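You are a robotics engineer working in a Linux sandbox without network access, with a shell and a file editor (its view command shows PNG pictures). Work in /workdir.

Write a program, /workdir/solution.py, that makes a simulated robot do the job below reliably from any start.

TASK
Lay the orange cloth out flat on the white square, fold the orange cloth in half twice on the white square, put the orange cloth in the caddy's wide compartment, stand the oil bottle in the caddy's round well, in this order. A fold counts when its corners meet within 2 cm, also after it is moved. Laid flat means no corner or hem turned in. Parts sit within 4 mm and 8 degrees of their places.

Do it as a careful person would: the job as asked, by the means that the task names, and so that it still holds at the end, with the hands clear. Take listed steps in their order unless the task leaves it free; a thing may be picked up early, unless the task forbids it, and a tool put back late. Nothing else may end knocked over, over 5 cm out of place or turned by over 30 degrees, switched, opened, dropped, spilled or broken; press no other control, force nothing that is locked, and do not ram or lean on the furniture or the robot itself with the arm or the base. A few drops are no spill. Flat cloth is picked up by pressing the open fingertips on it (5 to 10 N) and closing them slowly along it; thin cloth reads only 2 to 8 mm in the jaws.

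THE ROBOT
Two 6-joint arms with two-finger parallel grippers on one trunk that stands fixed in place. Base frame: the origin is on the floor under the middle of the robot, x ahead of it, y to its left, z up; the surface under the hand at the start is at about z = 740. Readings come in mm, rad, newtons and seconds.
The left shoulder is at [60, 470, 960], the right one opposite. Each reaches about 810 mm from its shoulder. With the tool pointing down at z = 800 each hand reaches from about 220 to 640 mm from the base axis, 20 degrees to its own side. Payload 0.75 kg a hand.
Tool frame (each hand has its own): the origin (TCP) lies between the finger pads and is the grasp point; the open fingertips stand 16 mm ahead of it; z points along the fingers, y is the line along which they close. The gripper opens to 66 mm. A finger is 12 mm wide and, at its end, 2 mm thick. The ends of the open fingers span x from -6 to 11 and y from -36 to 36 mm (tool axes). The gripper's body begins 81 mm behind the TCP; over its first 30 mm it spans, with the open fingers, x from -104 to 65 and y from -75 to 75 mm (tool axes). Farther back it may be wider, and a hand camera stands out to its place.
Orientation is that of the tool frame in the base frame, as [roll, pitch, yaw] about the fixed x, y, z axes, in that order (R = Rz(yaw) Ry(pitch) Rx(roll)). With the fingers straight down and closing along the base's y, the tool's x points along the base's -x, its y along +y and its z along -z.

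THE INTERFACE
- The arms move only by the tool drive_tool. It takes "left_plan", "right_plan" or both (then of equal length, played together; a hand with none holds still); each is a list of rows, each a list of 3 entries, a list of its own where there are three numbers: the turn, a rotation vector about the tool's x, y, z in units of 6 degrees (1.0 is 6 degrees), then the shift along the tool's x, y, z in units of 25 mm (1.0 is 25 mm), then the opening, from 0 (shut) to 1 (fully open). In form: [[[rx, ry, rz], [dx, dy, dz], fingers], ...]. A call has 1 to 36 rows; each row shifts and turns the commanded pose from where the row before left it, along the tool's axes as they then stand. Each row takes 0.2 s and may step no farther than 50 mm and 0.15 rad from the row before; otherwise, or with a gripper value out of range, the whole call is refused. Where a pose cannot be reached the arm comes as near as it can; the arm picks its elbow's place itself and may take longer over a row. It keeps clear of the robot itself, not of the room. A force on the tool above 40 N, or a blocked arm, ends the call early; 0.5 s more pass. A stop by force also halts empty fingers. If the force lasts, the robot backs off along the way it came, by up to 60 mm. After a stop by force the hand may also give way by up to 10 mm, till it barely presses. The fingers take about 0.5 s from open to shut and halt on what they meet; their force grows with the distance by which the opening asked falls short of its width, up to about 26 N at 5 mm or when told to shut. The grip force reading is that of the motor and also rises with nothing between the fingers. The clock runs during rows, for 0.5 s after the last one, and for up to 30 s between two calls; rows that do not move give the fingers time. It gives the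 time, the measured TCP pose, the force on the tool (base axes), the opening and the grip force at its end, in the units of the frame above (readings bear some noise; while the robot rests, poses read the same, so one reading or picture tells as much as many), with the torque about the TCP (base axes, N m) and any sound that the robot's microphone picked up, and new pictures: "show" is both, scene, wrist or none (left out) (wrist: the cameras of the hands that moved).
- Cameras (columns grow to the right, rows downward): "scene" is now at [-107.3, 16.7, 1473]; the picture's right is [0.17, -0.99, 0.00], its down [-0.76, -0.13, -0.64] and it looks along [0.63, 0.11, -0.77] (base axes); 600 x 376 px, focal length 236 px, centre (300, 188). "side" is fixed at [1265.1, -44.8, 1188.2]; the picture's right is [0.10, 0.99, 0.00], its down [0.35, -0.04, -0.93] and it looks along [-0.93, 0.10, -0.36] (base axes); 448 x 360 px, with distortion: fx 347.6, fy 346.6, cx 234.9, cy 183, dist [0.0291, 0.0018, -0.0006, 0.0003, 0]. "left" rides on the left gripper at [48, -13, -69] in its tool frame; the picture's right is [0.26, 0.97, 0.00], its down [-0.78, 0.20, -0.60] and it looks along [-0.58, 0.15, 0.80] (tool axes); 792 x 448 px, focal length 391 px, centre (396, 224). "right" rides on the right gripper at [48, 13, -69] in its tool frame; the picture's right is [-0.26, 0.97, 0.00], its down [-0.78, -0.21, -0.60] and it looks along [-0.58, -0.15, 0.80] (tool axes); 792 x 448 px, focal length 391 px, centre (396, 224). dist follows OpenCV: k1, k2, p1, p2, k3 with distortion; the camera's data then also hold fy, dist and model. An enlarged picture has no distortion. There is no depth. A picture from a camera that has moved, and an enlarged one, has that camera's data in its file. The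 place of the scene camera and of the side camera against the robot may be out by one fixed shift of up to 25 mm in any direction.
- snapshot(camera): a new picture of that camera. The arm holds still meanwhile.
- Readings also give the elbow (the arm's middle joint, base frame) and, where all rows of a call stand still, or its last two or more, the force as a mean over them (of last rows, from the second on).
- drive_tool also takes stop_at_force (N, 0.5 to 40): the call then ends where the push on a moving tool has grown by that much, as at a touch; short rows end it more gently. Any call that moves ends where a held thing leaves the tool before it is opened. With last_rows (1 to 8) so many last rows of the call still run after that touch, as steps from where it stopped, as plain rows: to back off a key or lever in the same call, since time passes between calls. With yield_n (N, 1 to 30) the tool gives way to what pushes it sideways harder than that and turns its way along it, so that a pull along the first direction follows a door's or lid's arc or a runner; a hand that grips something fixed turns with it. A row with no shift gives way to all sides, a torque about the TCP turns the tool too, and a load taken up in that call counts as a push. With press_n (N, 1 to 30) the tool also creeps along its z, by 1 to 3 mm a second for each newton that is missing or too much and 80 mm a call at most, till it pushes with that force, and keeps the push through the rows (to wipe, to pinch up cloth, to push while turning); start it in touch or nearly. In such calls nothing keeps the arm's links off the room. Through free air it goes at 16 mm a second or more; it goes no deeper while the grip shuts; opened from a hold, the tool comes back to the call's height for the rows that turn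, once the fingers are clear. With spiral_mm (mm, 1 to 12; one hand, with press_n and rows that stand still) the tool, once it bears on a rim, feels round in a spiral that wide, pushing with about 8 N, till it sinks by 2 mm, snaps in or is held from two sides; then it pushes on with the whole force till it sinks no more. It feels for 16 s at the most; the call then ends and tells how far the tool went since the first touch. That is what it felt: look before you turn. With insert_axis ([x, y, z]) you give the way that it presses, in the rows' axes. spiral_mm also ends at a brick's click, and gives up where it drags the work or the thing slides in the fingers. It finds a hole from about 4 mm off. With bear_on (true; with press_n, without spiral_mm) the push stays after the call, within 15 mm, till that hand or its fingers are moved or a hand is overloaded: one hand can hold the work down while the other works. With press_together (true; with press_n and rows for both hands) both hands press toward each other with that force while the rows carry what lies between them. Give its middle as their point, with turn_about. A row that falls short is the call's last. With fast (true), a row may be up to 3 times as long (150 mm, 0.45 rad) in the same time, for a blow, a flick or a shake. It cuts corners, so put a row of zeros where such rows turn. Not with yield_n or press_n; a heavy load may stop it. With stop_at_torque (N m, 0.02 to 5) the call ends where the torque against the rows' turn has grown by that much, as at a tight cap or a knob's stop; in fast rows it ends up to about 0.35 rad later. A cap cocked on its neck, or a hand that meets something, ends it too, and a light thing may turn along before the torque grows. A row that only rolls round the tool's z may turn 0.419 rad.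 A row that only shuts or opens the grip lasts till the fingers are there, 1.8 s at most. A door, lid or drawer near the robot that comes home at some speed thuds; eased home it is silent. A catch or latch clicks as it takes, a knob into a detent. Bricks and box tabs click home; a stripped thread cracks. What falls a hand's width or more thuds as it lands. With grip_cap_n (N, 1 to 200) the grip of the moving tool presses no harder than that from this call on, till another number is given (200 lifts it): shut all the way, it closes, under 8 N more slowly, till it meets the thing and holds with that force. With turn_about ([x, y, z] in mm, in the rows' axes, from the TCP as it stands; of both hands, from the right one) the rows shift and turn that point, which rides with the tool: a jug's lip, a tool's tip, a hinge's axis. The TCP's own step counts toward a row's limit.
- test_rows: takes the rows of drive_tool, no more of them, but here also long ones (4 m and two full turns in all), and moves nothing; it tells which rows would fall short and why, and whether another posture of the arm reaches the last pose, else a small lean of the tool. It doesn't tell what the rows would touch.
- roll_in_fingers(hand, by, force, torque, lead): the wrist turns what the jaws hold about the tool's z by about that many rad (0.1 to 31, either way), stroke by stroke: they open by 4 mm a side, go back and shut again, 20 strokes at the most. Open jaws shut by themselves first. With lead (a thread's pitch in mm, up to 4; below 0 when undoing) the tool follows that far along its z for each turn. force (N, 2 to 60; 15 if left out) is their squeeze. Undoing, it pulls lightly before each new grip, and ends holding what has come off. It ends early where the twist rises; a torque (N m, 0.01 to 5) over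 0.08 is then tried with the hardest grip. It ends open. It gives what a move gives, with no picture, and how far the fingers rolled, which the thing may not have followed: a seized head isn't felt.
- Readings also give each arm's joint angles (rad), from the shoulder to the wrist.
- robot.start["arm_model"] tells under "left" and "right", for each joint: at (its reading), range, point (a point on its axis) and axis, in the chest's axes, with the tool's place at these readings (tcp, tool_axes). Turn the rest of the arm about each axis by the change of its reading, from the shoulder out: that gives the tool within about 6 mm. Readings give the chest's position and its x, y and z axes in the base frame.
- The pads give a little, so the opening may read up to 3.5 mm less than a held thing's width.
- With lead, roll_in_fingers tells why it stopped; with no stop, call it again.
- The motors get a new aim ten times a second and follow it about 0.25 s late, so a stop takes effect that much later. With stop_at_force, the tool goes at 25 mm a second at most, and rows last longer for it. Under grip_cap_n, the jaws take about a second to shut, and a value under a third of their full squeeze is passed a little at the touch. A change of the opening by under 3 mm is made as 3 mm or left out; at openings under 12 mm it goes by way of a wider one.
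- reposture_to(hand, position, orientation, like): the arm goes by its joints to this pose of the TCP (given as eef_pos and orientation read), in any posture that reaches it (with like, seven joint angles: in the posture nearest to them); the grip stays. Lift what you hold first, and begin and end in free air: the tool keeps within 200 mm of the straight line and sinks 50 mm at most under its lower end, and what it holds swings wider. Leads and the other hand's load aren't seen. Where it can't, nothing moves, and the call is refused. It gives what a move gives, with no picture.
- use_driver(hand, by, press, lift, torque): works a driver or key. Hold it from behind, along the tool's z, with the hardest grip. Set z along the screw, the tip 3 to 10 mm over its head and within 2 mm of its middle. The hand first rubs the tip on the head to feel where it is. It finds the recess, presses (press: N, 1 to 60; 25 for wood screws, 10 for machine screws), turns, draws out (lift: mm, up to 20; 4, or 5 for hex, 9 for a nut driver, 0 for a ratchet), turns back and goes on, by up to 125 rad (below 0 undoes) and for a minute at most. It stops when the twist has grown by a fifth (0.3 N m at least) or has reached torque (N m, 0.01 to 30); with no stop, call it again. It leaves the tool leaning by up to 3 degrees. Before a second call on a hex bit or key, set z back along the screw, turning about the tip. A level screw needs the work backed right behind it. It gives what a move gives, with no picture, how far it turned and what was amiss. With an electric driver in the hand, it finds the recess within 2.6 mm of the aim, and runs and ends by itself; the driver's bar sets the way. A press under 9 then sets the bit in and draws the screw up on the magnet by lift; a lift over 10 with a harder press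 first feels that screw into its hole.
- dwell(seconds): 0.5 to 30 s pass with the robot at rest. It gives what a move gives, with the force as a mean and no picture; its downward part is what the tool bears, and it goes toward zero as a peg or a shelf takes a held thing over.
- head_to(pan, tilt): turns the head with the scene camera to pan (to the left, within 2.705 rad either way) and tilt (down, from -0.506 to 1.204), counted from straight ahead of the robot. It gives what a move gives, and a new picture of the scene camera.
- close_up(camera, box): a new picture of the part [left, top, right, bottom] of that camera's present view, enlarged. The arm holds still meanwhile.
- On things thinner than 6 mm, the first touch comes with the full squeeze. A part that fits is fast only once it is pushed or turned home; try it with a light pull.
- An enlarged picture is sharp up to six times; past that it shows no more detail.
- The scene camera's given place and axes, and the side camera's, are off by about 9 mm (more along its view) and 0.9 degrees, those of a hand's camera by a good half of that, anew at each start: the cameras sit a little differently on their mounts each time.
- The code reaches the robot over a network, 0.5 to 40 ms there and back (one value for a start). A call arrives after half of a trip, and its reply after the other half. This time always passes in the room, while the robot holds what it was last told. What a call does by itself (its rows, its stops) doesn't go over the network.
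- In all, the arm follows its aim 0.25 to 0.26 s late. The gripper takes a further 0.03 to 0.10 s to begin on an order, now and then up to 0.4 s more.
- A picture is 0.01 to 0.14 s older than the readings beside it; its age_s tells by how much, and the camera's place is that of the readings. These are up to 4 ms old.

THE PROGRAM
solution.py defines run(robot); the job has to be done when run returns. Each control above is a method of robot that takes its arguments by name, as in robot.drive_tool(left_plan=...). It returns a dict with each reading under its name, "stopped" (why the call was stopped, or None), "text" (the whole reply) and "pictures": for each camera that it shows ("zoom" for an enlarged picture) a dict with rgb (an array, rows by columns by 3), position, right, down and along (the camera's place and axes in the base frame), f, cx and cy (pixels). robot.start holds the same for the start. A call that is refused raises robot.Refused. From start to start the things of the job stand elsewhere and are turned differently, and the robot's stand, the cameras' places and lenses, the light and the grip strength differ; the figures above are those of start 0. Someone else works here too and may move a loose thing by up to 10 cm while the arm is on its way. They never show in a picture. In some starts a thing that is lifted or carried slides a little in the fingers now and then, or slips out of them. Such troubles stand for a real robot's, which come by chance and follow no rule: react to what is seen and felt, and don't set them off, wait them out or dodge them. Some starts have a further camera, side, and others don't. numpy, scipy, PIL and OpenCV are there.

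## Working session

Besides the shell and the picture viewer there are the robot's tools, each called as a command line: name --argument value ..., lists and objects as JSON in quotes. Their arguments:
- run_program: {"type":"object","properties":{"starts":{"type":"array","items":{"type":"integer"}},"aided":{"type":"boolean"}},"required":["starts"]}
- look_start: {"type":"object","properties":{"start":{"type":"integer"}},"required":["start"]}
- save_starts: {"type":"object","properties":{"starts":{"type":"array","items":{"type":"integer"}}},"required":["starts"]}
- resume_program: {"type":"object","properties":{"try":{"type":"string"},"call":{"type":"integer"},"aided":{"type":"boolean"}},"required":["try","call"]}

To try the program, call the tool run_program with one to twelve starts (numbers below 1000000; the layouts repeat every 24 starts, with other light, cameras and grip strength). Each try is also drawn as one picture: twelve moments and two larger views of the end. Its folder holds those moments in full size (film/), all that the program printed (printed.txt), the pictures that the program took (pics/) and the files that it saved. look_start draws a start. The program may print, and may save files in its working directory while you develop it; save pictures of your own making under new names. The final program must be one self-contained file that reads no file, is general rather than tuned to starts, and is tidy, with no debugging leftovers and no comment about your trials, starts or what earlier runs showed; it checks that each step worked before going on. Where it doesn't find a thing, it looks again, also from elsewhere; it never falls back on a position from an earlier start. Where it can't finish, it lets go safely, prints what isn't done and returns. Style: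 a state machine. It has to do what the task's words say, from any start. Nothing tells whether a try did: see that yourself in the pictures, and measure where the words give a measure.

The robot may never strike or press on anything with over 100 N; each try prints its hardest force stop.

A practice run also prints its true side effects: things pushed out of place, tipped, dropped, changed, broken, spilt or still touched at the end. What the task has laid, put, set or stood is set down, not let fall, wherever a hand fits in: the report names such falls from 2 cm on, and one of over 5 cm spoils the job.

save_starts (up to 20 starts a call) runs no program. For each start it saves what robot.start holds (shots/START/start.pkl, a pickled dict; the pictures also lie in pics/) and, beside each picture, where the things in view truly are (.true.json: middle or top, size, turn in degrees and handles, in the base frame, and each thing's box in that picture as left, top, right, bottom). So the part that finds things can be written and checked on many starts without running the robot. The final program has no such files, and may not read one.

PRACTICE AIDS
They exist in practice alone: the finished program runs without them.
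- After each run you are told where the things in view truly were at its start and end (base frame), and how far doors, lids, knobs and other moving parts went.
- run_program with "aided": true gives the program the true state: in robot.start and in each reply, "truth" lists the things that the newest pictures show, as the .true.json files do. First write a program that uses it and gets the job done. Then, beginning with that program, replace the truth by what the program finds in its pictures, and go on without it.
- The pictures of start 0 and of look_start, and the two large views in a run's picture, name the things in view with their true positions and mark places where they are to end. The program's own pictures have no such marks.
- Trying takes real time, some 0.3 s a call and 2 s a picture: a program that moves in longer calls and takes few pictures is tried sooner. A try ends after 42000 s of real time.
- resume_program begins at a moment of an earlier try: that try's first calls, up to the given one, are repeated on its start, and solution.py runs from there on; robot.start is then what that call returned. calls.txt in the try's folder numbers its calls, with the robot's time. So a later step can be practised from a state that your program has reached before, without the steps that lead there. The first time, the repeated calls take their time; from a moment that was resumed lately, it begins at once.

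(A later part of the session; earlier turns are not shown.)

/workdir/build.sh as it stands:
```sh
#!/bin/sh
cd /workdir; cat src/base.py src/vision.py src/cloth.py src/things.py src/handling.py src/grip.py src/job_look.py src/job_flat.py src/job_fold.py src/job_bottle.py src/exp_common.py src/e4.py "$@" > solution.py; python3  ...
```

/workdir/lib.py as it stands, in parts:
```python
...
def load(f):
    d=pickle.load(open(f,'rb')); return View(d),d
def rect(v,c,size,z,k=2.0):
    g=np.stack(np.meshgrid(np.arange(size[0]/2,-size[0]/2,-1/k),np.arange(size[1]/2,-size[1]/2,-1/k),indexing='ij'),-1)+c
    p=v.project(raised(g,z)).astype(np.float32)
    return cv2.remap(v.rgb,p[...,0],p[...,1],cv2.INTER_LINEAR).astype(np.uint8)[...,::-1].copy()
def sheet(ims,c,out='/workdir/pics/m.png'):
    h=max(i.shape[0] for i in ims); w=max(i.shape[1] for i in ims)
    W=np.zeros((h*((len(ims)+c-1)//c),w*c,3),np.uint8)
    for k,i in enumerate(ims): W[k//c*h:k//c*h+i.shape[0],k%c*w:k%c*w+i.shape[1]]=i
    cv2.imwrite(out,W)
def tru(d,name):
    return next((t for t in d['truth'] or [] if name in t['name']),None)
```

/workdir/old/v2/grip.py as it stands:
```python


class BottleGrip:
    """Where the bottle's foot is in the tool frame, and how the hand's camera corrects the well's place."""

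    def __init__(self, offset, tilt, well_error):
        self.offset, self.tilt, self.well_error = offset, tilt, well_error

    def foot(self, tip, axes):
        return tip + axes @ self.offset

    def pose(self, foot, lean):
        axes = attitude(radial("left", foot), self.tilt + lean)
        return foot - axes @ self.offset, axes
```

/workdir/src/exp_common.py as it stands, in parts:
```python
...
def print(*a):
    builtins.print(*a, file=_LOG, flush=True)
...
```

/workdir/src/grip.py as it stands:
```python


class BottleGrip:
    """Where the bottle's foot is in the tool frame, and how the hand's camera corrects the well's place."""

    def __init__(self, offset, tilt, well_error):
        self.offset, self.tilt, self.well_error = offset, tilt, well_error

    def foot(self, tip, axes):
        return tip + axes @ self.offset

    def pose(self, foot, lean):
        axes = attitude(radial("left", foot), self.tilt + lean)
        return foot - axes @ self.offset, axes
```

```bash
cd /workdir && cat src/job_bottle.py src/exp_common.py src/e4.py src/r13.py lib.py ms.sh mk.sh
```

```text
    # ------------------------------------------------------------ states that stand the bottle in the well

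    def look_down(self, place, back, z, tilt):
        """The left hand's picture from just above a place."""
        yaw = radial("left", place)
        spot, tip = place - back * heading(yaw), self.arms.aim("left")[0]
        height = max(z, TABLE + BOTTLE_HEIGHT + 45)
        self.arms.move({"left": [(raised(tip, max(tip[2], height)),),
                                 (raised(spot, height), attitude(yaw, tilt), FULL_OPEN), (raised(spot, z),)]})
        self.arms.rest(["left"], show="wrist")
        return self.eyes.wrist("left")

    def see_bottle(self, view):
        """The bottle's foot, wherever it stands upright; or None."""
        for floor, around, reach in ((TABLE, self.square + [40, 480], 220), (CADDY_TOP, self.well, 110)):
            place = find_bottle(view, around, reach, floor)
            if place is not None:
                return raised(place, floor)
        return None

    def take_bottle(self):
        self.step_aside()
        view = self.see_caddy()
        foot = self.see_bottle(view) if self.well is not None else None
        if not self.spend("bottle", 8):
            return None
        if foot is None:
            return self.look_elsewhere(self.take_bottle)
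        yaw = radial("left", self.well)
        stance = level_attitude("left", raised(self.well + 12 * heading(yaw), 870), yaw)
        tilt = max(0.18, stance[1] if stance else 0.6)
        well = find_well(self.look_down(self.well, 38, CADDY_TOP + 78, tilt), self.well, 25)
        if well is None:
            return self.take_bottle
        place = find_bottle(self.look_down(foot[:2], 12, foot[2] + BOTTLE_HEIGHT + 34, tilt), foot[:2], 40, foot[2], False)
        if place is None:
            return self.take_bottle
        outward = raised(heading(radial("left", place)), 0.0)
        grip = raised(place, foot[2] + 60) + 2 * outward
        self.arms.move({"left": [(grip + 45 * UP - 8 * outward,), (grip,), (None, None, 46.0), (None, None, 0.0), (None,)]},
                       speed=120)
        tip, axes = self.arms.pose("left")
        self.grip = BottleGrip(axes.T @ (raised(place, foot[2]) - tip) * [1, 0, 1], tilt, well - self.well)
        return self.carry_bottle if self.holds_bottle() else self.leave_bottle

    def holds_bottle(self):
        return abs(self.arms.width("left") - BOTTLE + 2) < 4

    def move_bottle(self, feet, speed):
        """Takes the held bottle's foot through (place, lean) pairs. True if it is still in the jaws."""
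        path = [self.grip.pose(foot, lean) for foot, lean in feet]
        return self.arms.move({"left": path}, speed=speed, through_slips=False) and self.holds_bottle()

    def carry_bottle(self):
        """Low round the caddy to the side of the well, then up and over it."""
        foot = self.grip.foot(*self.arms.pose("left"))
        local = turned(foot[:2] - self.well, -self.caddy_yaw)
        low = max(foot[2], TABLE) + 14
        side = self.well + turned([-10.0, np.sign(local[1]) * (COMPARTMENT[1] / 2 + 55)], self.caddy_yaw)
        if abs(local[1]) < COMPARTMENT[1] / 2 + 25:
            side = foot[:2]
        if not self.move_bottle([(raised(foot, low), 0.0), (raised(side, low), 0.0)], 55):
            return self.leave_bottle
        before = self.well
        self.see_caddy()
        if self.well is None or norm(self.well - before) < 2.5:
            self.well = before
        over = raised(self.well + self.grip.well_error, CADDY_TOP + 18)
        if not self.move_bottle([(raised(side, over[2]), 0.0), (over, 0.0)], 55):
            return self.leave_bottle
        return self.insert_bottle

    def insert_bottle(self):
        """The leaning bottle dips its edge into the well, which centres it; then it is righted and lowered."""
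        rim = raised(self.well + self.grip.well_error, CADDY_TOP)
        outward = raised(heading(radial("left", rim)), 0.0)

        def dipped(lean, depth, beyond):
            return rim + beyond * outward + (BOTTLE / 2 * np.sin(lean) - depth) * UP, lean

        if not self.move_bottle([dipped(0.3, -6.0, 3.0)], 60):
            return self.leave_bottle
        rim = rim - np.clip(self.arms.miss("left"), -3, 3)
        self.move_bottle([dipped(0.3, 5.0, 2.0), dipped(0.3, 7.0, -1.0)], 20)
        self.move_bottle([dipped(lean, depth, -2.0) for lean, depth in ((0.24, 7.5), (0.18, 8.0), (0.12, 9.0), (0.06, 10.0))]
                         + [dipped(0.0, 11.0, 0.0)], 20)
        if self.arms.miss("left")[2] < 6:
            self.move_bottle([dipped(0.0, CADDY_TOP - CADDY_FLOOR + 1.0, 0.0)], 35)
        if self.holds_bottle() and self.grip.foot(*self.arms.pose("left"))[2] > CADDY_TOP - 12 and self.spend("insertion", 4):
            self.move_bottle([dipped(0.0, -14.0, 0.0)], 60)
            self.grip.well_error = self.grip.well_error + turned([2.5, 0.0], 2.4 * self.spent["insertion"])
            return self.insert_bottle
        return self.leave_bottle

    def leave_bottle(self):
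        """Sets down what is still held where it is, opens the hand and lifts it clear."""
        arms = self.arms
        if arms.width("left") > 15 and self.grip.foot(*arms.pose("left"))[2] > CADDY_FLOOR + 4:
            arms.move({"left": [(raised(arms.aim("left")[0], TABLE + 56),)]}, speed=25, stop_at_force=12)
        tip, axes = arms.pose("left")
        arms.move({"left": [(tip, axes), (None, None, 48.0), (None, None, FULL_OPEN), (None,)]})
        arms.move({"left": [(tip - 45 * axes[:, 2],), (raised(tip - 45 * axes[:, 2], tip[2] + 110),)]}, speed=120)
        return self.check_bottle

    def check_bottle(self):
        """The cap has to stand over the well, at the height of a bottle on the well's floor."""
        self.step_aside()
        view = self.eyes.scene(raised(rectangle(self.well + [50, 0], (330, 300)), CADDY_TOP))
        self.done[3] = find_bottle(view, self.well, 12, CADDY_FLOOR, False) is not None
        return None if self.done[3] else self.take_bottle

import time, pickle, builtins
_LOG = open('log.txt', 'w')
def print(*a):
    builtins.print(*a, file=_LOG, flush=True)
T0 = time.time()
np.set_printoptions(precision=1, suppress=True, linewidth=200)
def log(A, tag):
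    s = f"{tag:10s} t={A.last['time_s']:.1f} real={time.time()-T0:.0f}"
    for h in HANDS:
        s += f" | {h[0]} aim{A.aim[h][0]} got{A.read(h)[0]} F{A.force(h)} w{A.width(h)}"
    print(s)
def truth(r, name='orange cloth'):
    for t in r.get('truth') or []:
        if t['name'] == name: return t
def proj(c, P):
    d = np.asarray(P, float) - c['position']
    return np.stack([c['cx'] + c['f'] * (d @ c['right']) / (d @ c['along']), c['cy'] + c['f'] * (d @ c['down']) / (d @ c['along'])], -1)
def zoom(robot, name, cam, P, r):
    uv = proj(cam, P); k = cam['f'] * r / ((np.asarray(P) - cam['position']) @ cam['along'])
    H, W = cam['rgb'].shape[:2]
    rep = robot.close_up(camera=name, box=[int(max(0, uv[0] - k)), int(max(0, uv[1] - k)), int(min(W, uv[0] + k)), int(min(H, uv[1] + k))])
    t = truth(rep)
    if t: print('   cloth', t.get('own_corners'), t.get('lies_open'), t.get('top_z'), {k: v for k, v in t.items() if k not in ('own_corners','lies_open','top_z','name','corners')})
    return rep

import inspect
def chain(n=2):
    names = [f.function for f in inspect.stack(0)[2:9] if f.function not in ('move', 'play', 'rest', 'step', 'run', '<dictcomp>', 'wrapped_put')]
    return '<'.join(names[:n])
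class Dev(Job):
    n = 0; tag = ''; stack_opening = 46.; t = None; dS = np.zeros(2)
    def __init__(self, robot):
        super().__init__(robot); A = self.arms; H = self.handler; play = A.play; put = H.put_down
        def logged(tracks, **k):
            ok = play(tracks, **k); who = chain()
            if not who.startswith(('park', 'shots', 'step_aside', 'let_go')) or not ok:
                print(f"  {who:24s}{'' if ok else ' CUT'} t={A.last['time_s']:.1f}" + ''.join(f" | {h[0]} {A.pose(h)[0]} lag{A.miss(h)} Fz{A.last[h + '_contact_force'][2]:.0f} w{A.width(h)}" for h in tracks))
            return ok
        def wrapped_put(*a, **k):
            self.hang(); return put(*a, **k)
        pinch = H.pinch
        def logged_pinch(ps, **k):
            C = TC(self) if self.t else None
            print('  PINCH', [(p.hand[0], p.middle.round().tolist(), 'yaw %.2f tilt %.2f askew %.2f op %d' % (p.yaw, p.tilt, p.askew, p.opening), C is not None and int(np.linalg.norm(C[:, :2] - (p.middle - p.line * (p.opening / 2 - 2)), axis=1).min())) for p in ps])
            return pinch(ps, **k)
        A.play, H.put_down, H.pinch = logged, wrapped_put, logged_pinch
    def hang(self):
        A = self.arms; hs = [h for h in HANDS if h in self.handler.held]
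        if not hs: return
        P = np.mean([A.pose(h)[0] for h in hs], 0); z = P[2]
        v = self.eyes.scene(np.vstack([raised(rectangle(P, (240, 380)), TABLE), raised(rectangle(P, (60, 380)), z + 30)]))
        self.t = truth(self.robot.seen); self.keep('hang', v, None, self.t)
        if self.t: print('   hand->corners', {h: np.linalg.norm(TC(self) - A.pose(h)[0], axis=1).round().astype(int).tolist() for h in hs})
    def see_cloth(self):
        o = super().see_cloth(); self.t = truth(self.robot.seen)
        self.keep(self.tag, self.view, o, self.t)
        if o is not None and (o.area > .7 * 9e4 or self.tag.startswith('check')):
            s = Sheet(o); print('   sheet sides', s.sides, 'fill %.3f' % s.fill, 'gaps', s.gaps, 'wav', np.array(s.waviness), 'yaw %.2f' % s.yaw, 'mid', s.middle - self.square)
        if self.t and self.tag.startswith('check'): self.spread()
        return o
    def spread(self):
        C = TC(self); print('   SPREAD', self.tag, sorted(int(norm(C[i] - C[j])) for i in range(4) for j in range(i)))
    def look_caddy(self):
        M = self.well - WELL_TO_COMPARTMENT * heading(self.caddy_yaw)
        v = self.eyes.scene(raised(rectangle(M, (280, 300)), 760)); self.t = truth(self.robot.seen); self.keep('stowed', v, None, self.t); self.spread()
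    def keep(self, tag, v, o, t):
        self.n += 1
        print('LOOK', self.n, tag, 'area %.2f' % (o.area / 9e4) if o else None, t and np.array(t['own_corners']).astype(int).tolist(), t and (t['lies_open'], t['top_z']), 'real %d' % (time.time() - T0))
        pickle.dump(dict(rgb=v.rgb.astype(np.uint8), position=v.position, right=v.axes[:, 0], down=v.axes[:, 1], along=v.axes[:, 2], f=v.f, cx=v.centre[0] + .5, cy=v.centre[1] + .5, square=self.square, truth=t, hands={h: (*self.arms.pose(h), self.arms.width(h)) for h in HANDS}, dS=self.dS, well=self.well, caddy_yaw=self.caddy_yaw), open(f'v{self.n:02d}_{tag}.pkl', 'wb'))
        im = np.ascontiguousarray(v.rgb.astype(np.uint8)[..., ::-1])
        if o:
            cv2.polylines(im, [v.project(raised(o.points, 741.5)).round().astype(np.int32)], True, (255, 0, 0), 1)
            for p in o.tips:
                u = v.project(raised(p.place, 741.5)).astype(int); cv2.putText(im, '%d/%.1f' % (np.degrees(p.angle), p.cornerness), tuple(u), 0, .4, (0, 90, 0), 1)
        if t:
            for k, c in enumerate(t['own_corners']):
                cv2.circle(im, tuple(v.project(np.array(c) + np.r_[self.dS, 0]).astype(int)), 3, (0, 0, 255), -1)
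        cv2.imwrite(f'a{self.n:02d}_{tag}.jpg', im)
    def zoom(self, tag, P, r):
        v = self.eyes.scene(raised(rectangle(P, r), TABLE)); self.keep(tag, v, None, self.t)
    def wrist_view(self, tag, hand):
        self.arms.rest([hand], show='wrist'); self.keep(tag, self.eyes.wrist(hand), None, self.t)

class Spy:
    def __init__(self, robot):
        self.r = robot; self.start = robot.start; self.Refused = robot.Refused; self.seen = robot.start; self.calls = 0
    def __getattr__(self, name):
        def call(**k):
            r = getattr(self.r, name)(**k); self.calls += 1
            if name == 'close_up' or r.get('pictures'): self.seen = r
            if r.get('stopped') or 'out of reach' in r['text']: print('  STOP', name, r.get('stopped'), [l for l in r['text'].split('\n') if 'out of reach' in l])
            for l in r['text'].split('\n'):
                if 'sound' in l or 'hear' in l or 'microphone' in l: print('  SOUND', l)
            return r
        return call

def begin(robot, cls=Dev):
    J = cls(Spy(robot)); A = J.arms; state = J.find_square
    while state == J.find_square: state = step(J, state)
    S = J.square; t = truth(robot.start, 'white square')
    J.dS = S - np.array(t['top'][:2]) if t else np.zeros(2); print('dS', J.dS)
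    print('STATE', dict(square=S.tolist(), dS=J.dS.tolist(), offsets={h: A.offsets[h].round(5).tolist() for h in HANDS}, mount={h: J.eyes.mount[h].round(5).tolist() for h in HANDS}, pos=J.eyes.whole.position.tolist(), axes=J.eyes.whole.axes.tolist()))
    J.var = int(round(robot.start['left_eef_pos'][0] * 10))
    return J

def TC(J): return np.array(J.t['own_corners']) + np.r_[J.dS, 0]
def step(J, state):
    J.tag = state.__name__; print('##', J.tag, J.arms.last['time_s'], 'call', J.robot.calls); return state()

def restore(robot, st, cls=Dev):
    J = cls(Spy(robot)); A = J.arms
    J.square, J.dS = np.array(st['square']), np.array(st['dS'])
    for h in HANDS:
        A.offsets[h] = np.array(st['offsets'][h]); J.eyes.mount[h] = np.array(st['mount'][h]); A.aims[h] = A.pose(h)
    J.eyes.whole = View(robot.snapshot(camera='scene')['pictures']['scene']).placed(np.array(st['pos']), np.array(st['axes']))
    J.var = 0
    return J
class Exp(Dev):
    def check_half(self):
        s = super().check_half()
        if self.cloth is not None:
            for k in (1, 2): self.zoom('halfcorner', Sheet(self.cloth).corners[k], (90, 130))
        return s
    def check_quarter(self):
        s = super().check_quarter()
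        if self.cloth is not None:
            sh = Sheet(self.cloth); self.zoom('quarter', sh.middle, (200, 230)); self.zoom('stack', sh.corners[self.corner_index], (90, 130))
        return s
    def stow_cloth(self):
        self.hang(); return super().stow_cloth()
def run(robot):
    J = begin(robot, Exp); A = J.arms; state = J.survey if getattr(robot, "flat", False) else J.take_tip
    J.stack_opening = [38., 48.][J.var % 2]; print('VAR', J.stack_opening)
    while state and A.last['time_s'] < 270:
        state = step(J, state)
    print('END', state, A.last['time_s'], J.done)
import pickle,glob,sys
exec(open('/workdir/src/base.py').read()+open('/workdir/src/vision.py').read()+open('/workdir/src/cloth.py').read()+open('/workdir/src/things.py').read())
np.set_printoptions(precision=1,suppress=True,linewidth=200)
def load(f):
    d=pickle.load(open(f,'rb')); return View(d),d
def rect(v,c,size,z,k=2.0):
    g=np.stack(np.meshgrid(np.arange(size[0]/2,-size[0]/2,-1/k),np.arange(size[1]/2,-size[1]/2,-1/k),indexing='ij'),-1)+c
    p=v.project(raised(g,z)).astype(np.float32)
    return cv2.remap(v.rgb,p[...,0],p[...,1],cv2.INTER_LINEAR).astype(np.uint8)[...,::-1].copy()
def sheet(ims,c,out='/workdir/pics/m.png'):
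    h=max(i.shape[0] for i in ims); w=max(i.shape[1] for i in ims)
    W=np.zeros((h*((len(ims)+c-1)//c),w*c,3),np.uint8)
    for k,i in enumerate(ims): W[k//c*h:k//c*h+i.shape[0],k%c*w:k%c*w+i.shape[1]]=i
    cv2.imwrite(out,W)
def tru(d,name):
    return next((t for t in d['truth'] or [] if name in t['name']),None)
#!/bin/sh
# ms.sh RUN START... : one strip per start of the table looks
cd /workdir; r=$1; shift; python3 - $r "$@" <<'P'
import sys,glob,cv2,numpy as np,os
r=sys.argv[1]; ims=[]; C=int(os.environ.get('C',7)); w=1820//C; h=int(w*.66); pat=os.environ.get('P','free held end').split()
for k in sys.argv[2:]:
    fs=[f for f in sorted(glob.glob(f'runs/{r}_start{k}/[aw]*.jpg'),key=lambda f:os.path.basename(f)[1:]) if any('_'+p in os.path.basename(f) for p in pat)]
    for f in fs:
        i=cv2.imread(f); q=min(w/i.shape[1],h/i.shape[0]); i=cv2.resize(i,None,fx=q,fy=q,interpolation=cv2.INTER_AREA); t=np.zeros((h,w,3),np.uint8); t[:min(h,i.shape[0]),:min(w,i.shape[1])]=i[:h,:w]
        cv2.putText(t,k+':'+os.path.basename(f)[1:-4],(2,11),0,.42,(255,0,0),1); ims.append(t)
    while len(ims)%C and not os.environ.get('T'): ims.append(np.zeros((h,w,3),np.uint8))
while len(ims)%C: ims.append(np.zeros((h,w,3),np.uint8))
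cv2.imwrite(os.environ.get('O','pics/m.png'),np.vstack([np.hstack(ims[i:i+C]) for i in range(0,len(ims),C)]))
P
#!/bin/sh
# mk.sh RUN_FOLDER src/rN.py : builds a resume program with that run's calibration
cd /workdir; echo "ST = $(grep -m1 STATE runs/$1/log.txt | cut -c7-)" > /tmp/st.py; shift; ./build.sh /tmp/st.py "$@"
```

```bash
cd /workdir && ./build.sh src/r13.py && ls runs/014_start4 | head -30 && cat > t2.py <<'E'
from lib import *
for f in sorted(glob.glob('runs/014_start*/b_final.pkl')):
    v,d=load(f)
    if f.endswith('0/b_final.pkl'): print([ (t['name'],list(t)) for t in d['truth']], list(d))
    b=tru(d,'brown oil bottle'); c=tru(d,'wooden care caddy')
    print(f,b and {k:b[k] for k in b if k in('top','centre','middle')}, d.get('well'))
E
python3 t2.py
```

```text
b01_end.pkl
b_final.pkl
calls.txt
film
film.png
log.txt
pics
printed.txt
solution.py
w00_grip.jpg
[('orange cloth', ['name', 'centre', 'corners', 'top_z', 'own_corners', 'lies_open']), ('white square', ['name', 'top', 'size', 'yaw']), ("caddy's wide compartment", ['name', 'top', 'size', 'yaw']), ('brown oil bottle', ['name', 'centre', 'size', 'yaw', 'tilt', 'foot_top_z']), ('wooden care caddy', ['name', 'centre', 'size', 'yaw', 'tilt', 'foot_top_z'])] ['rgb', 'position', 'right', 'down', 'along', 'f', 'cx', 'cy', 'square', 'dS', 'truth', 'hands']
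runs/014_start0/b_final.pkl {'centre': [552.0, 391.0, 803.0]} None
[('orange cloth', ['name', 'centre', 'corners', 'top_z', 'own_corners', 'lies_open']), ('white square', ['name', 'top', 'size', 'yaw']), ("caddy's wide compartment", ['name', 'top', 'size', 'yaw']), ('brown oil bottle', ['name', 'centre', 'size', 'yaw', 'tilt', 'foot_top_z']), ('wooden care caddy', ['name', 'centre', 'size', 'yaw', 'tilt', 'foot_top_z'])] ['rgb', 'position', 'right', 'down', 'along', 'f', 'cx', 'cy', 'square', 'dS', 'truth', 'hands']
runs/014_start10/b_final.pkl {'centre': [704.0, 339.0, 804.0]} None
runs/014_start11/b_final.pkl {'centre': [602.0, 240.0, 803.0]} None
runs/014_start12/b_final.pkl {'centre': [702.0, 341.0, 803.0]} None
runs/014_start13/b_final.pkl {'centre': [653.0, 341.0, 803.0]} None
runs/014_start15/b_final.pkl {'centre': [502.0, 340.0, 803.0]} None
runs/014_start17/b_final.pkl {'centre': [603.0, 341.0, 803.0]} None
runs/014_start2/b_final.pkl {'centre': [653.0, 391.0, 803.0]} None
runs/014_start21/b_final.pkl {'centre': [503.0, 340.0, 803.0]} None
runs/014_start4/b_final.pkl {'centre': [465.0, 476.0, 760.0]} None
runs/014_start5/b_final.pkl {'centre': [602.0, 441.0, 803.0]} None
runs/014_start8/b_final.pkl {'centre': [436.0, 159.0, 760.0]} None
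```

run_program --starts '[0,1,2,4,5,8,10,11,13,15,18,20]' --aided true

```text
start 0: the program ran to its end; ended at 281 s after 165 calls; force stops 0; side effects: none; picture: runs/018_start0/film.png
truly, at the start (base frame, mm): orange cloth middle [434.0, -340.0, 761.0], its own corners [[487.0, -353.0, 741.0], [456.0, -250.0, 741.0], [454.0, -362.0, 773.0], [384.0, -446.0, 742.0]], 22% lying open; white square top [450.0, 60.0, 740.0], turned -90.0 degrees; caddy's wide compartment top [425.0, 390.0, 746.0], turned -90.0 degrees; brown oil bottle middle [402.0, 564.0, 797.0], turned -81.0 degrees; wooden care caddy middle [450.0, 390.0, 760.0], turned -90.0 degrees
truly, at the end (base frame, mm): orange cloth middle [393.0, 49.0, 743.0], its own corners [[440.0, 212.0, 754.0], [441.0, 191.0, 746.0], [470.0, -107.0, 741.0], [463.0, -89.0, 752.0]], 49% lying open; white square top [450.0, 60.0, 740.0], turned -90.0 degrees; caddy's wide compartment top [425.0, 390.0, 746.0], turned -90.0 degrees; brown oil bottle middle [402.0, 564.0, 797.0], turned -81.0 degrees; wooden care caddy middle [450.0, 390.0, 760.0], turned -90.0 degrees

start 1: the program ran to its end; ended at 271 s after 162 calls; force stops 0; side effects: ck cloth is still touched; picture: runs/018_start1/film.png
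truly, at the start (base frame, mm): orange cloth middle [444.0, -402.0, 762.0], its own corners [[485.0, -389.0, 741.0], [419.0, -309.0, 741.0], [492.0, -358.0, 742.0], [392.0, -520.0, 743.0]], 21% lying open; white square top [500.0, 10.0, 740.0], turned -90.0 degrees; caddy's wide compartment top [475.0, 340.0, 746.0], turned -90.0 degrees; brown oil bottle middle [453.0, 483.0, 797.0], turned -90.0 degrees
truly, at the end (base frame, mm): orange cloth middle [547.0, -9.0, 746.0], its own corners [[426.0, 19.0, 755.0], [601.0, -141.0, 747.0], [430.0, -55.0, 747.0], [599.0, 182.0, 749.0]], 49% lying open; white square top [500.0, 10.0, 740.0], turned -90.0 degrees; caddy's wide compartment top [475.0, 340.0, 746.0], turned -90.0 degrees; brown oil bottle middle [453.0, 483.0, 797.0], turned -90.0 degrees; wooden care caddy middle [500.0, 340.0, 760.0], turned -90.0 degrees; cutlery insert leaflet middle [731.0, 70.0, 558.0], turned -90.0 degrees

start 2: the program ran to its end; ended at 274 s after 171 calls; force stops 0; side effects: ck oil is still touched; picture: runs/018_start2/film.png
truly, at the start (base frame, mm): orange cloth middle [557.0, -337.0, 762.0], its own corners [[597.0, -345.0, 741.0], [550.0, -238.0, 741.0], [620.0, -320.0, 768.0], [531.0, -443.0, 741.0]], 19% lying open; white square top [550.0, 60.0, 740.0], turned -90.0 degrees; caddy's wide compartment top [525.0, 390.0, 746.0], turned -90.0 degrees; brown oil bottle middle [515.0, 556.0, 797.0], turned -88.0 degrees
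truly, at the end (base frame, mm): orange cloth middle [441.0, 318.0, 764.0], its own corners [[490.0, 315.0, 761.0], [445.0, 342.0, 766.0], [504.0, 281.0, 749.0], [552.0, 432.0, 759.0]], 35% lying open; white square top [550.0, 60.0, 740.0], turned -90.0 degrees; caddy's wide compartment top [525.0, 390.0, 746.0], turned -90.0 degrees; brown oil bottle middle [515.0, 559.0, 797.0], turned -88.0 degrees; wooden care caddy middle [550.0, 390.0, 760.0], turned -90.0 degrees

start 4: the program ran to its end; ended at 277 s after 173 calls; force stops 0; side effects: none; picture: runs/018_start4/film.png
truly, at the start (base frame, mm): orange cloth middle [479.0, -332.0, 763.0], its own corners [[532.0, -323.0, 741.0], [464.0, -260.0, 741.0], [529.0, -320.0, 780.0], [444.0, -459.0, 741.0]], 20% lying open; white square top [450.0, 10.0, 740.0], turned -90.0 degrees; caddy's wide compartment top [425.0, 340.0, 746.0], turned -90.0 degrees; brown oil bottle middle [432.0, 479.0, 797.0], turned -87.0 degrees; wooden care caddy middle [450.0, 340.0, 760.0], turned -90.0 degrees
truly, at the end (base frame, mm): orange cloth middle [378.0, -206.0, 748.0], its own corners [[318.0, -24.0, 747.0], [360.0, -140.0, 750.0], [458.0, -308.0, 741.0], [426.0, -251.0, 741.0]], 42% lying open; white square top [450.0, 10.0, 740.0], turned -90.0 degrees; caddy's wide compartment top [425.0, 340.0, 746.0], turned -90.0 degrees; brown oil bottle middle [432.0, 479.0, 797.0], turned -87.0 degrees; wooden care caddy middle [450.0, 340.0, 760.0], turned -90.0 degrees

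start 5: the program ran to its end; ended at 158 s after 118 calls; force stops 0; side effects: none; picture: runs/018_start5/film.png
truly, at the start (base frame, mm): orange cloth middle [519.0, -290.0, 761.0], its own corners [[554.0, -300.0, 741.0], [524.0, -194.0, 744.0], [572.0, -290.0, 769.0], [472.0, -413.0, 741.0]], 21% lying open; white square top [500.0, 110.0, 740.0], turned -90.0 degrees; caddy's wide compartment top [475.0, 440.0, 746.0], turned -90.0 degrees; brown oil bottle middle [514.0, 602.0, 797.0], turned -68.0 degrees; wooden care caddy middle [500.0, 440.0, 760.0], turned -90.0 degrees
truly, at the end (base frame, mm): orange cloth middle [680.0, 86.0, 754.0], its own corners [[693.0, 214.0, 745.0], [736.0, -13.0, 751.0], [748.0, 1.0, 741.0], [672.0, 197.0, 741.0]], 28% lying open; white square top [500.0, 110.0, 740.0], turned -90.0 degrees; caddy's wide compartment top [475.0, 440.0, 746.0], turned -90.0 degrees; brown oil bottle middle [514.0, 602.0, 797.0], turned -68.0 degrees; wooden care caddy middle [500.0, 440.0, 760.0], turned -90.0 degrees

start 8: the program ran to its end; ended at 221 s after 138 calls; force stops 0; side effects: none; picture: runs/018_start8/film.png
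truly, at the start (base frame, mm): orange cloth middle [425.0, -413.0, 761.0], its own corners [[472.0, -408.0, 741.0], [423.0, -323.0, 741.0], [482.0, -367.0, 764.0], [349.0, -492.0, 742.0]], 20% lying open; white square top [400.0, 10.0, 740.0], turned -90.0 degrees; caddy's wide compartment top [375.0, 340.0, 746.0], turned -90.0 degrees; brown oil bottle middle [348.0, 506.0, 797.0], turned -120.0 degrees; wooden care caddy middle [400.0, 340.0, 760.0], turned -90.0 degrees
truly, at the end (base frame, mm): orange cloth middle [343.0, 282.0, 765.0], its own corners [[261.0, 264.0, 741.0], [360.0, 203.0, 741.0], [430.0, 393.0, 757.0], [400.0, 421.0, 747.0]], 31% lying open; white square top [400.0, 10.0, 740.0], turned -90.0 degrees; caddy's wide compartment top [375.0, 340.0, 746.0], turned -90.0 degrees; brown oil bottle middle [502.0, 341.0, 803.0], turned -142.0 degrees; wooden care caddy middle [400.0, 340.0, 760.0], turned -90.0 degrees

start 10: the program ran to its end; ended at 271 s after 186 calls; force stops 0; side effects: none; picture: runs/018_start10/film.png
truly, at the start (base frame, mm): orange cloth middle [535.0, -362.0, 762.0], its own corners [[576.0, -358.0, 741.0], [517.0, -273.0, 741.0], [608.0, -326.0, 783.0], [471.0, -487.0, 741.0]], 22% lying open; white square top [600.0, 10.0, 740.0], turned -90.0 degrees; caddy's wide compartment top [575.0, 340.0, 746.0], turned -90.0 degrees; brown oil bottle middle [597.0, 520.0, 797.0], turned -93.0 degrees
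truly, at the end (base frame, mm): orange cloth middle [592.0, 7.0, 743.0], its own corners [[563.0, 77.0, 742.0], [573.0, 213.0, 741.0], [407.0, -53.0, 741.0], [657.0, -188.0, 751.0]], 74% lying open; white square top [600.0, 10.0, 740.0], turned -90.0 degrees; caddy's wide compartment top [575.0, 340.0, 746.0], turned -90.0 degrees; brown oil bottle middle [597.0, 520.0, 797.0], turned -93.0 degrees; wooden care caddy middle [600.0, 340.0, 760.0], turned -90.0 degrees

start 11: the program ran to its end; ended at 280 s after 178 calls; force stops 0; side effects: ck cloth is still touched; picture: runs/018_start11/film.png
truly, at the start (base frame, mm): orange cloth middle [500.0, -407.0, 759.0], its own corners [[553.0, -402.0, 741.0], [499.0, -300.0, 741.0], [449.0, -411.0, 776.0], [479.0, -518.0, 741.0]], 26% lying open; white square top [500.0, -90.0, 740.0], turned -90.0 degrees; caddy's wide compartment top [475.0, 240.0, 746.0], turned -90.0 degrees; brown oil bottle middle [464.0, 423.0, 797.0], turned -123.0 degrees
truly, at the end (base frame, mm): orange cloth middle [465.0, 13.0, 749.0], its own corners [[406.0, -63.0, 741.0], [409.0, -50.0, 744.0], [421.0, -24.0, 796.0], [415.0, -16.0, 807.0]], 25% lying open; white square top [500.0, -90.0, 740.0], turned -90.0 degrees; caddy's wide compartment top [475.0, 240.0, 746.0], turned -90.0 degrees; brown oil bottle middle [464.0, 423.0, 797.0], turned -123.0 degrees; wooden care caddy middle [500.0, 240.0, 760.0], turned -90.0 degrees

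start 13: the program ran to its end; ended at 274 s after 183 calls; force stops 0; side effects: none; picture: runs/018_start13/film.png
truly, at the start (base frame, mm): orange cloth middle [493.0, -355.0, 760.0], its own corners [[526.0, -351.0, 741.0], [468.0, -251.0, 741.0], [531.0, -281.0, 757.0], [457.0, -427.0, 773.0]], 24% lying open; white square top [550.0, 10.0, 740.0], turned -90.0 degrees; caddy's wide compartment top [525.0, 340.0, 746.0], turned -90.0 degrees; brown oil bottle middle [532.0, 502.0, 797.0], turned -74.0 degrees; wooden care caddy middle [550.0, 340.0, 760.0], turned -90.0 degrees
truly, at the end (base frame, mm): orange cloth middle [425.0, 21.0, 745.0], its own corners [[511.0, 79.0, 749.0], [475.0, 114.0, 746.0], [470.0, 116.0, 753.0], [461.0, 62.0, 741.0]], 29% lying open; white square top [550.0, 10.0, 740.0], turned -90.0 degrees; caddy's wide compartment top [525.0, 340.0, 746.0], turned -90.0 degrees; brown oil bottle middle [532.0, 502.0, 797.0], turned -74.0 degrees; wooden care caddy middle [550.0, 340.0, 760.0], turned -90.0 degrees

start 15: the program ran to its end; ended at 275 s after 156 calls; force stops 0; side effects: none; picture: runs/018_start15/film.png
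truly, at the start (base frame, mm): orange cloth middle [441.0, -340.0, 759.0], its own corners [[483.0, -342.0, 741.0], [428.0, -242.0, 741.0], [504.0, -328.0, 779.0], [363.0, -446.0, 741.0]], 21% lying open; white square top [400.0, 10.0, 740.0], turned -90.0 degrees; caddy's wide compartment top [375.0, 340.0, 746.0], turned -90.0 degrees; brown oil bottle middle [386.0, 507.0, 797.0], turned -117.0 degrees; wooden care caddy middle [400.0, 340.0, 760.0], turned -90.0 degrees
truly, at the end (base frame, mm): orange cloth middle [395.0, 47.0, 743.0], its own corners [[470.0, -100.0, 743.0], [466.0, -112.0, 741.0], [461.0, 202.0, 745.0], [443.0, 201.0, 759.0]], 51% lying open; white square top [400.0, 10.0, 740.0], turned -90.0 degrees; caddy's wide compartment top [375.0, 340.0, 746.0], turned -90.0 degrees; brown oil bottle middle [386.0, 507.0, 797.0], turned -117.0 degrees; wooden care caddy middle [400.0, 340.0, 760.0], turned -90.0 degrees

start 18: the program ran to its end; ended at 262 s after 156 calls; force stops 0; side effects: none; picture: runs/018_start18/film.png
truly, at the start (base frame, mm): orange cloth middle [565.0, -333.0, 758.0], its own corners [[610.0, -333.0, 741.0], [553.0, -245.0, 741.0], [634.0, -325.0, 766.0], [493.0, -448.0, 741.0]], 23% lying open; white square top [600.0, 10.0, 740.0], turned -90.0 degrees; caddy's wide compartment top [575.0, 340.0, 746.0], turned -90.0 degrees; brown oil bottle middle [567.0, 513.0, 797.0], turned -103.0 degrees
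truly, at the end (base frame, mm): orange cloth middle [527.0, 286.0, 761.0], its own corners [[494.0, 196.0, 741.0], [496.0, 217.0, 744.0], [620.0, 410.0, 754.0], [597.0, 424.0, 757.0]], 32% lying open; white square top [600.0, 10.0, 740.0], turned -90.0 degrees; caddy's wide compartment top [575.0, 340.0, 746.0], turned -90.0 degrees; brown oil bottle middle [703.0, 339.0, 803.0], turned -120.0 degrees

start 20: the program ran to its end; ended at 270 s after 165 calls; force stops 0; side effects: none; picture: runs/018_start20/film.png
truly, at the start (base frame, mm): orange cloth middle [537.0, -344.0, 764.0], its own corners [[583.0, -349.0, 741.0], [553.0, -247.0, 741.0], [600.0, -309.0, 781.0], [504.0, -446.0, 741.0]], 20% lying open; white square top [550.0, 60.0, 740.0], turned -90.0 degrees; caddy's wide compartment top [525.0, 390.0, 746.0], turned -90.0 degrees; brown oil bottle middle [501.0, 539.0, 797.0], turned -88.0 degrees
truly, at the end (base frame, mm): orange cloth middle [432.0, 43.0, 744.0], its own corners [[589.0, 190.0, 742.0], [306.0, 190.0, 741.0], [309.0, -104.0, 746.0], [531.0, -89.0, 741.0]], 91% lying open; white square top [550.0, 60.0, 740.0], turned -90.0 degrees; caddy's wide compartment top [525.0, 390.0, 746.0], turned -90.0 degrees; brown oil bottle middle [501.0, 539.0, 797.0], turned -88.0 degrees; wooden care caddy middle [550.0, 390.0, 760.0], turned -90.0 degrees
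```

```bash
cd /workdir; for s in 0 1 2 4 5 8 10 11 13 15 18 20; do echo "=== $s $(grep VAR runs/018_start$s/log.txt)"; grep '##\|SPREAD\|^LOOK' runs/018_start$s/log.txt | awk '/^##/{printf " %s@%d", $2, $3} /^LOOK/{ if ($4=="area") printf "(%s)", $5} /SPREAD/{$1="";$2=""; printf "%s", $0}'; echo; done
```

```text
=== 0 VAR 38.0
 find_square@1 survey@15(0.25) take_tip@19(0.25) take_tail@36(0.45) take_tip@39(0.45) take_tail@56(0.55) take_apex@73(0.54) lay_open@84 survey@96(1.01) fold_once@100 check_half@123(0.50)  [9, 22, 281, 282, 293, 294] fold_twice@127 check_quarter@164(0.37)  [32, 56, 86, 167, 211, 233] survey@167(0.37) take_tip@167(0.37) take_tail@186(0.43) take_tip@189(0.44) take_tail@206(0.45) take_apex@231(0.63) lay_open@241 survey@253(1.00) fold_once@257
=== 1 VAR 48.0
 find_square@1 survey@16(0.23) take_tip@20(0.23) take_tail@38(0.43) take_tip@40(0.45) take_tail@57(0.59) take_apex@78(0.55) lay_open@86 survey@96(0.80) take_hem@100 lay_open@106 survey@122(0.80) take_hem@125 lay_open@132 survey@149(0.80) take_tip@153(0.80) take_tail@171(0.36) take_tip@173(0.36) take_tail@190(0.39) take_apex@206(0.45) take_tip@209(0.45) take_tail@228(0.42) take_tip@230(0.43) take_tail@247(0.37) take_apex@263(0.54)
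=== 2 VAR 38.0
 find_square@1 survey@15(0.23) take_tip@19(0.23) take_tail@36(0.56) take_apex@57(0.55) take_tip@61(0.57) take_tail@80(0.46) take_apex@96(0.64) lay_open@104 survey@115(0.93) take_hem@119 lay_open@129 survey@134(0.94) take_hem@136 lay_open@146 survey@158(0.97) tug@160 survey@167(1.02) fold_once@169 check_half@192(0.51)  [19, 25, 280, 294, 298, 312] fold_twice@196 check_quarter@237(0.29)  [24, 30, 42, 45, 50, 63] take_corners@241 stow_cloth@252 check_stowed@261  [38, 52, 86, 132, 139, 158] take_bottle@264
=== 4 VAR 48.0
 find_square@1 survey@16(0.28) take_tip@19(0.28) take_tail@37(0.43) take_tip@40(0.44) take_tail@57(0.48) take_apex@74(0.61) lay_open@89 survey@101(1.00) take_hem@105 lay_open@115 survey@125(0.84) take_hem@127 lay_open@133 survey@144(0.87) take_hem@146 lay_open@151 survey@167(1.00) tug@169 survey@175(1.02) fold_once@176 check_half@200(0.50)  [35, 39, 257, 280, 287, 308] fold_twice@203 check_quarter@228(0.31)  [31, 38, 91, 112, 114, 127] survey@232(0.31) take_tip@232(0.31) take_tail@256(0.40) take_tip@259(0.41)
=== 5 VAR 38.0
 find_square@1 survey@17(0.24) take_tip@20(0.24) take_tip@36(0.24) take_tip@52(0.26) take_tail@69(0.34) take_tip@72(0.36) take_tail@93(0.53) take_tip@95(0.55) take_tail@112(0.70) take_apex@128(0.56) lay_open@136 survey@151(0.27) take_tip@154(0.27)
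=== 8 VAR 38.0
 find_square@1 survey@15(0.20) take_tip@19(0.22) take_tail@37(0.45) take_tip@40(0.45) take_tail@57(0.49) take_apex@74(0.62) lay_open@83 survey@94(1.00) tug@98 survey@103(1.02) fold_once@105 check_half@125(0.51)  [6, 9, 287, 292, 293, 298] fold_twice@128 check_quarter@163(0.30)  [11, 23, 30, 36, 42, 64] take_corners@167 stow_cloth@178 check_stowed@188  [42, 116, 203, 209, 213, 221] take_bottle@191 carry_bottle@201 insert_bottle@209 leave_bottle@215 check_bottle@218
=== 10 VAR 38.0
 find_square@1 survey@14(0.23) take_tip@18(0.25) take_tail@36(0.35) take_tip@38(0.37) take_tail@56(0.56) survey@73(0.81) take_hem@75 survey@90(0.81) take_hem@93 survey@107(0.81) take_tip@111(0.81) take_tip@128(0.81) take_tip@146(0.81) take_tip@163(0.81) take_tip@181(0.81) take_tip@199(0.81) take_tip@217(0.81) take_tip@234(0.81) take_tip@252(0.81)
=== 11 VAR 38.0
 find_square@1 survey@15(0.30) take_tip@18(0.30) take_tail@36(0.43) take_tip@38(0.42) take_tail@54(0.58) take_tip@57(0.58) take_tail@73(0.43) take_tip@75(0.44) take_tail@91(0.52) take_tip@93(0.53) take_tail@110(0.51) take_tip@112(0.51) take_tail@128(0.55) take_apex@145(0.55) lay_open@153 survey@165(0.92) take_hem@168 lay_open@174 survey@193(1.01) tug@195 survey@202(1.02) fold_once@204 check_half@230(0.50)  [16, 25, 285, 289, 297, 302] fold_twice@233 check_quarter@262(0.27)  [12, 20, 21, 22, 22, 25] take_corners@267
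=== 13 VAR 38.0
 find_square@1 survey@15(0.26) take_tip@19(0.26) take_tail@36(0.61) take_tip@38(0.61) take_tail@55(0.51) take_tip@57(0.51) take_tail@74(0.47) take_tip@76(0.48) take_tail@93(0.45) take_tip@95(0.45) take_tail@113(0.32) take_tip@121(0.35) take_tip@135(0.35) take_tail@153(0.47) take_apex@174(0.69) lay_open@182 survey@193(1.00) tug@197 survey@203(1.01) tug@205 survey@210(1.01) fold_once@212 check_half@234(0.52)  [13, 40, 264, 270, 295, 301] fold_twice@237 check_quarter@269(0.29)  [8, 50, 53, 54, 55, 56]
=== 15 VAR 38.0
 find_square@1 survey@15(0.19) take_tip@19(0.23) take_tail@37(0.51) take_apex@54(0.52) lay_open@67 survey@79(0.92) take_hem@83 lay_open@89 survey@104(0.94) take_hem@105 lay_open@111 survey@121(0.90) take_hem@122 lay_open@128 survey@143(0.88) take_hem@144 lay_open@150 survey@161(0.90) take_hem@163 lay_open@168 survey@183(0.85) take_tip@185(0.85) take_tail@202(0.49) take_apex@228(0.60) lay_open@235 survey@246(0.99) fold_once@250
=== 18 VAR 48.0
 find_square@1 survey@15(0.29) take_tip@18(0.29) take_tail@36(0.35) take_tip@38(0.35) take_tail@55(0.73) take_apex@72(0.56) take_tip@76(0.57) take_tail@96(0.42) take_apex@113(0.64) lay_open@124 survey@139(0.97) tug@144 survey@151(1.02) fold_once@153 check_half@176(0.52)  [22, 24, 288, 309, 310, 331] fold_twice@179 check_quarter@205(0.28)  [16, 25, 37, 51, 56, 72] take_corners@209 stow_cloth@215 check_stowed@230  [21, 27, 229, 230, 248, 250] take_bottle@233 carry_bottle@242 insert_bottle@250 leave_bottle@256 check_bottle@259
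=== 20 VAR 38.0
 find_square@1 survey@15(0.23) take_tip@19(0.24) take_tail@42(0.49) take_tail@61(0.49) take_apex@82(0.33) take_tip@87(0.36) take_tail@105(0.46) take_tip@107(0.46) take_tail@124(0.57) take_apex@145(0.54) take_tip@150(0.56) take_tail@169(0.47) take_apex@190(0.24) take_tip@197(0.25) take_tip@213(0.26) take_tail@233(0.31) take_apex@249(0.60) lay_open@259
```

```bash
cd /workdir && P="fold_once check_half hang check_quarter quarter stack stowed" ; python3 - <<'E'
from lib import *
import os
ims=[]
for s in [0,2,4,8,11,13,18]:
    fs=sorted(glob.glob(f'runs/018_start{s}/v*.pkl'))
    names=[os.path.basename(f)[4:-4] for f in fs]
    k=names.index('check_half')
    j=max(i for i in range(k) if names[i]=='survey')
    q=names.index('check_quarter')
    for i in (j,k,q):
        v,d=load(fs[i]); im=rect(v,d['square'],(400,400),741.5,.9)
        for c in d['truth']['own_corners']:
            p=(np.array(c[:2])+d['dS']-d['square']); cv2.circle(im,(int((200-p[1])*.9),int((200-p[0])*.9)),3,(255,0,0),-1)
        cv2.putText(im,f'{s} {names[i]}',(2,12),0,.45,(0,0,255),1)
        ims.append(im)
o=[ims[3*i+r] for r in range(3) for i in range(5)]
sheet(o,5)
sheet([ims[3*i+r] for i in range(5,7) for r in range(3)],3,'pics/m2.png')
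E
```

```text
(no output)
```

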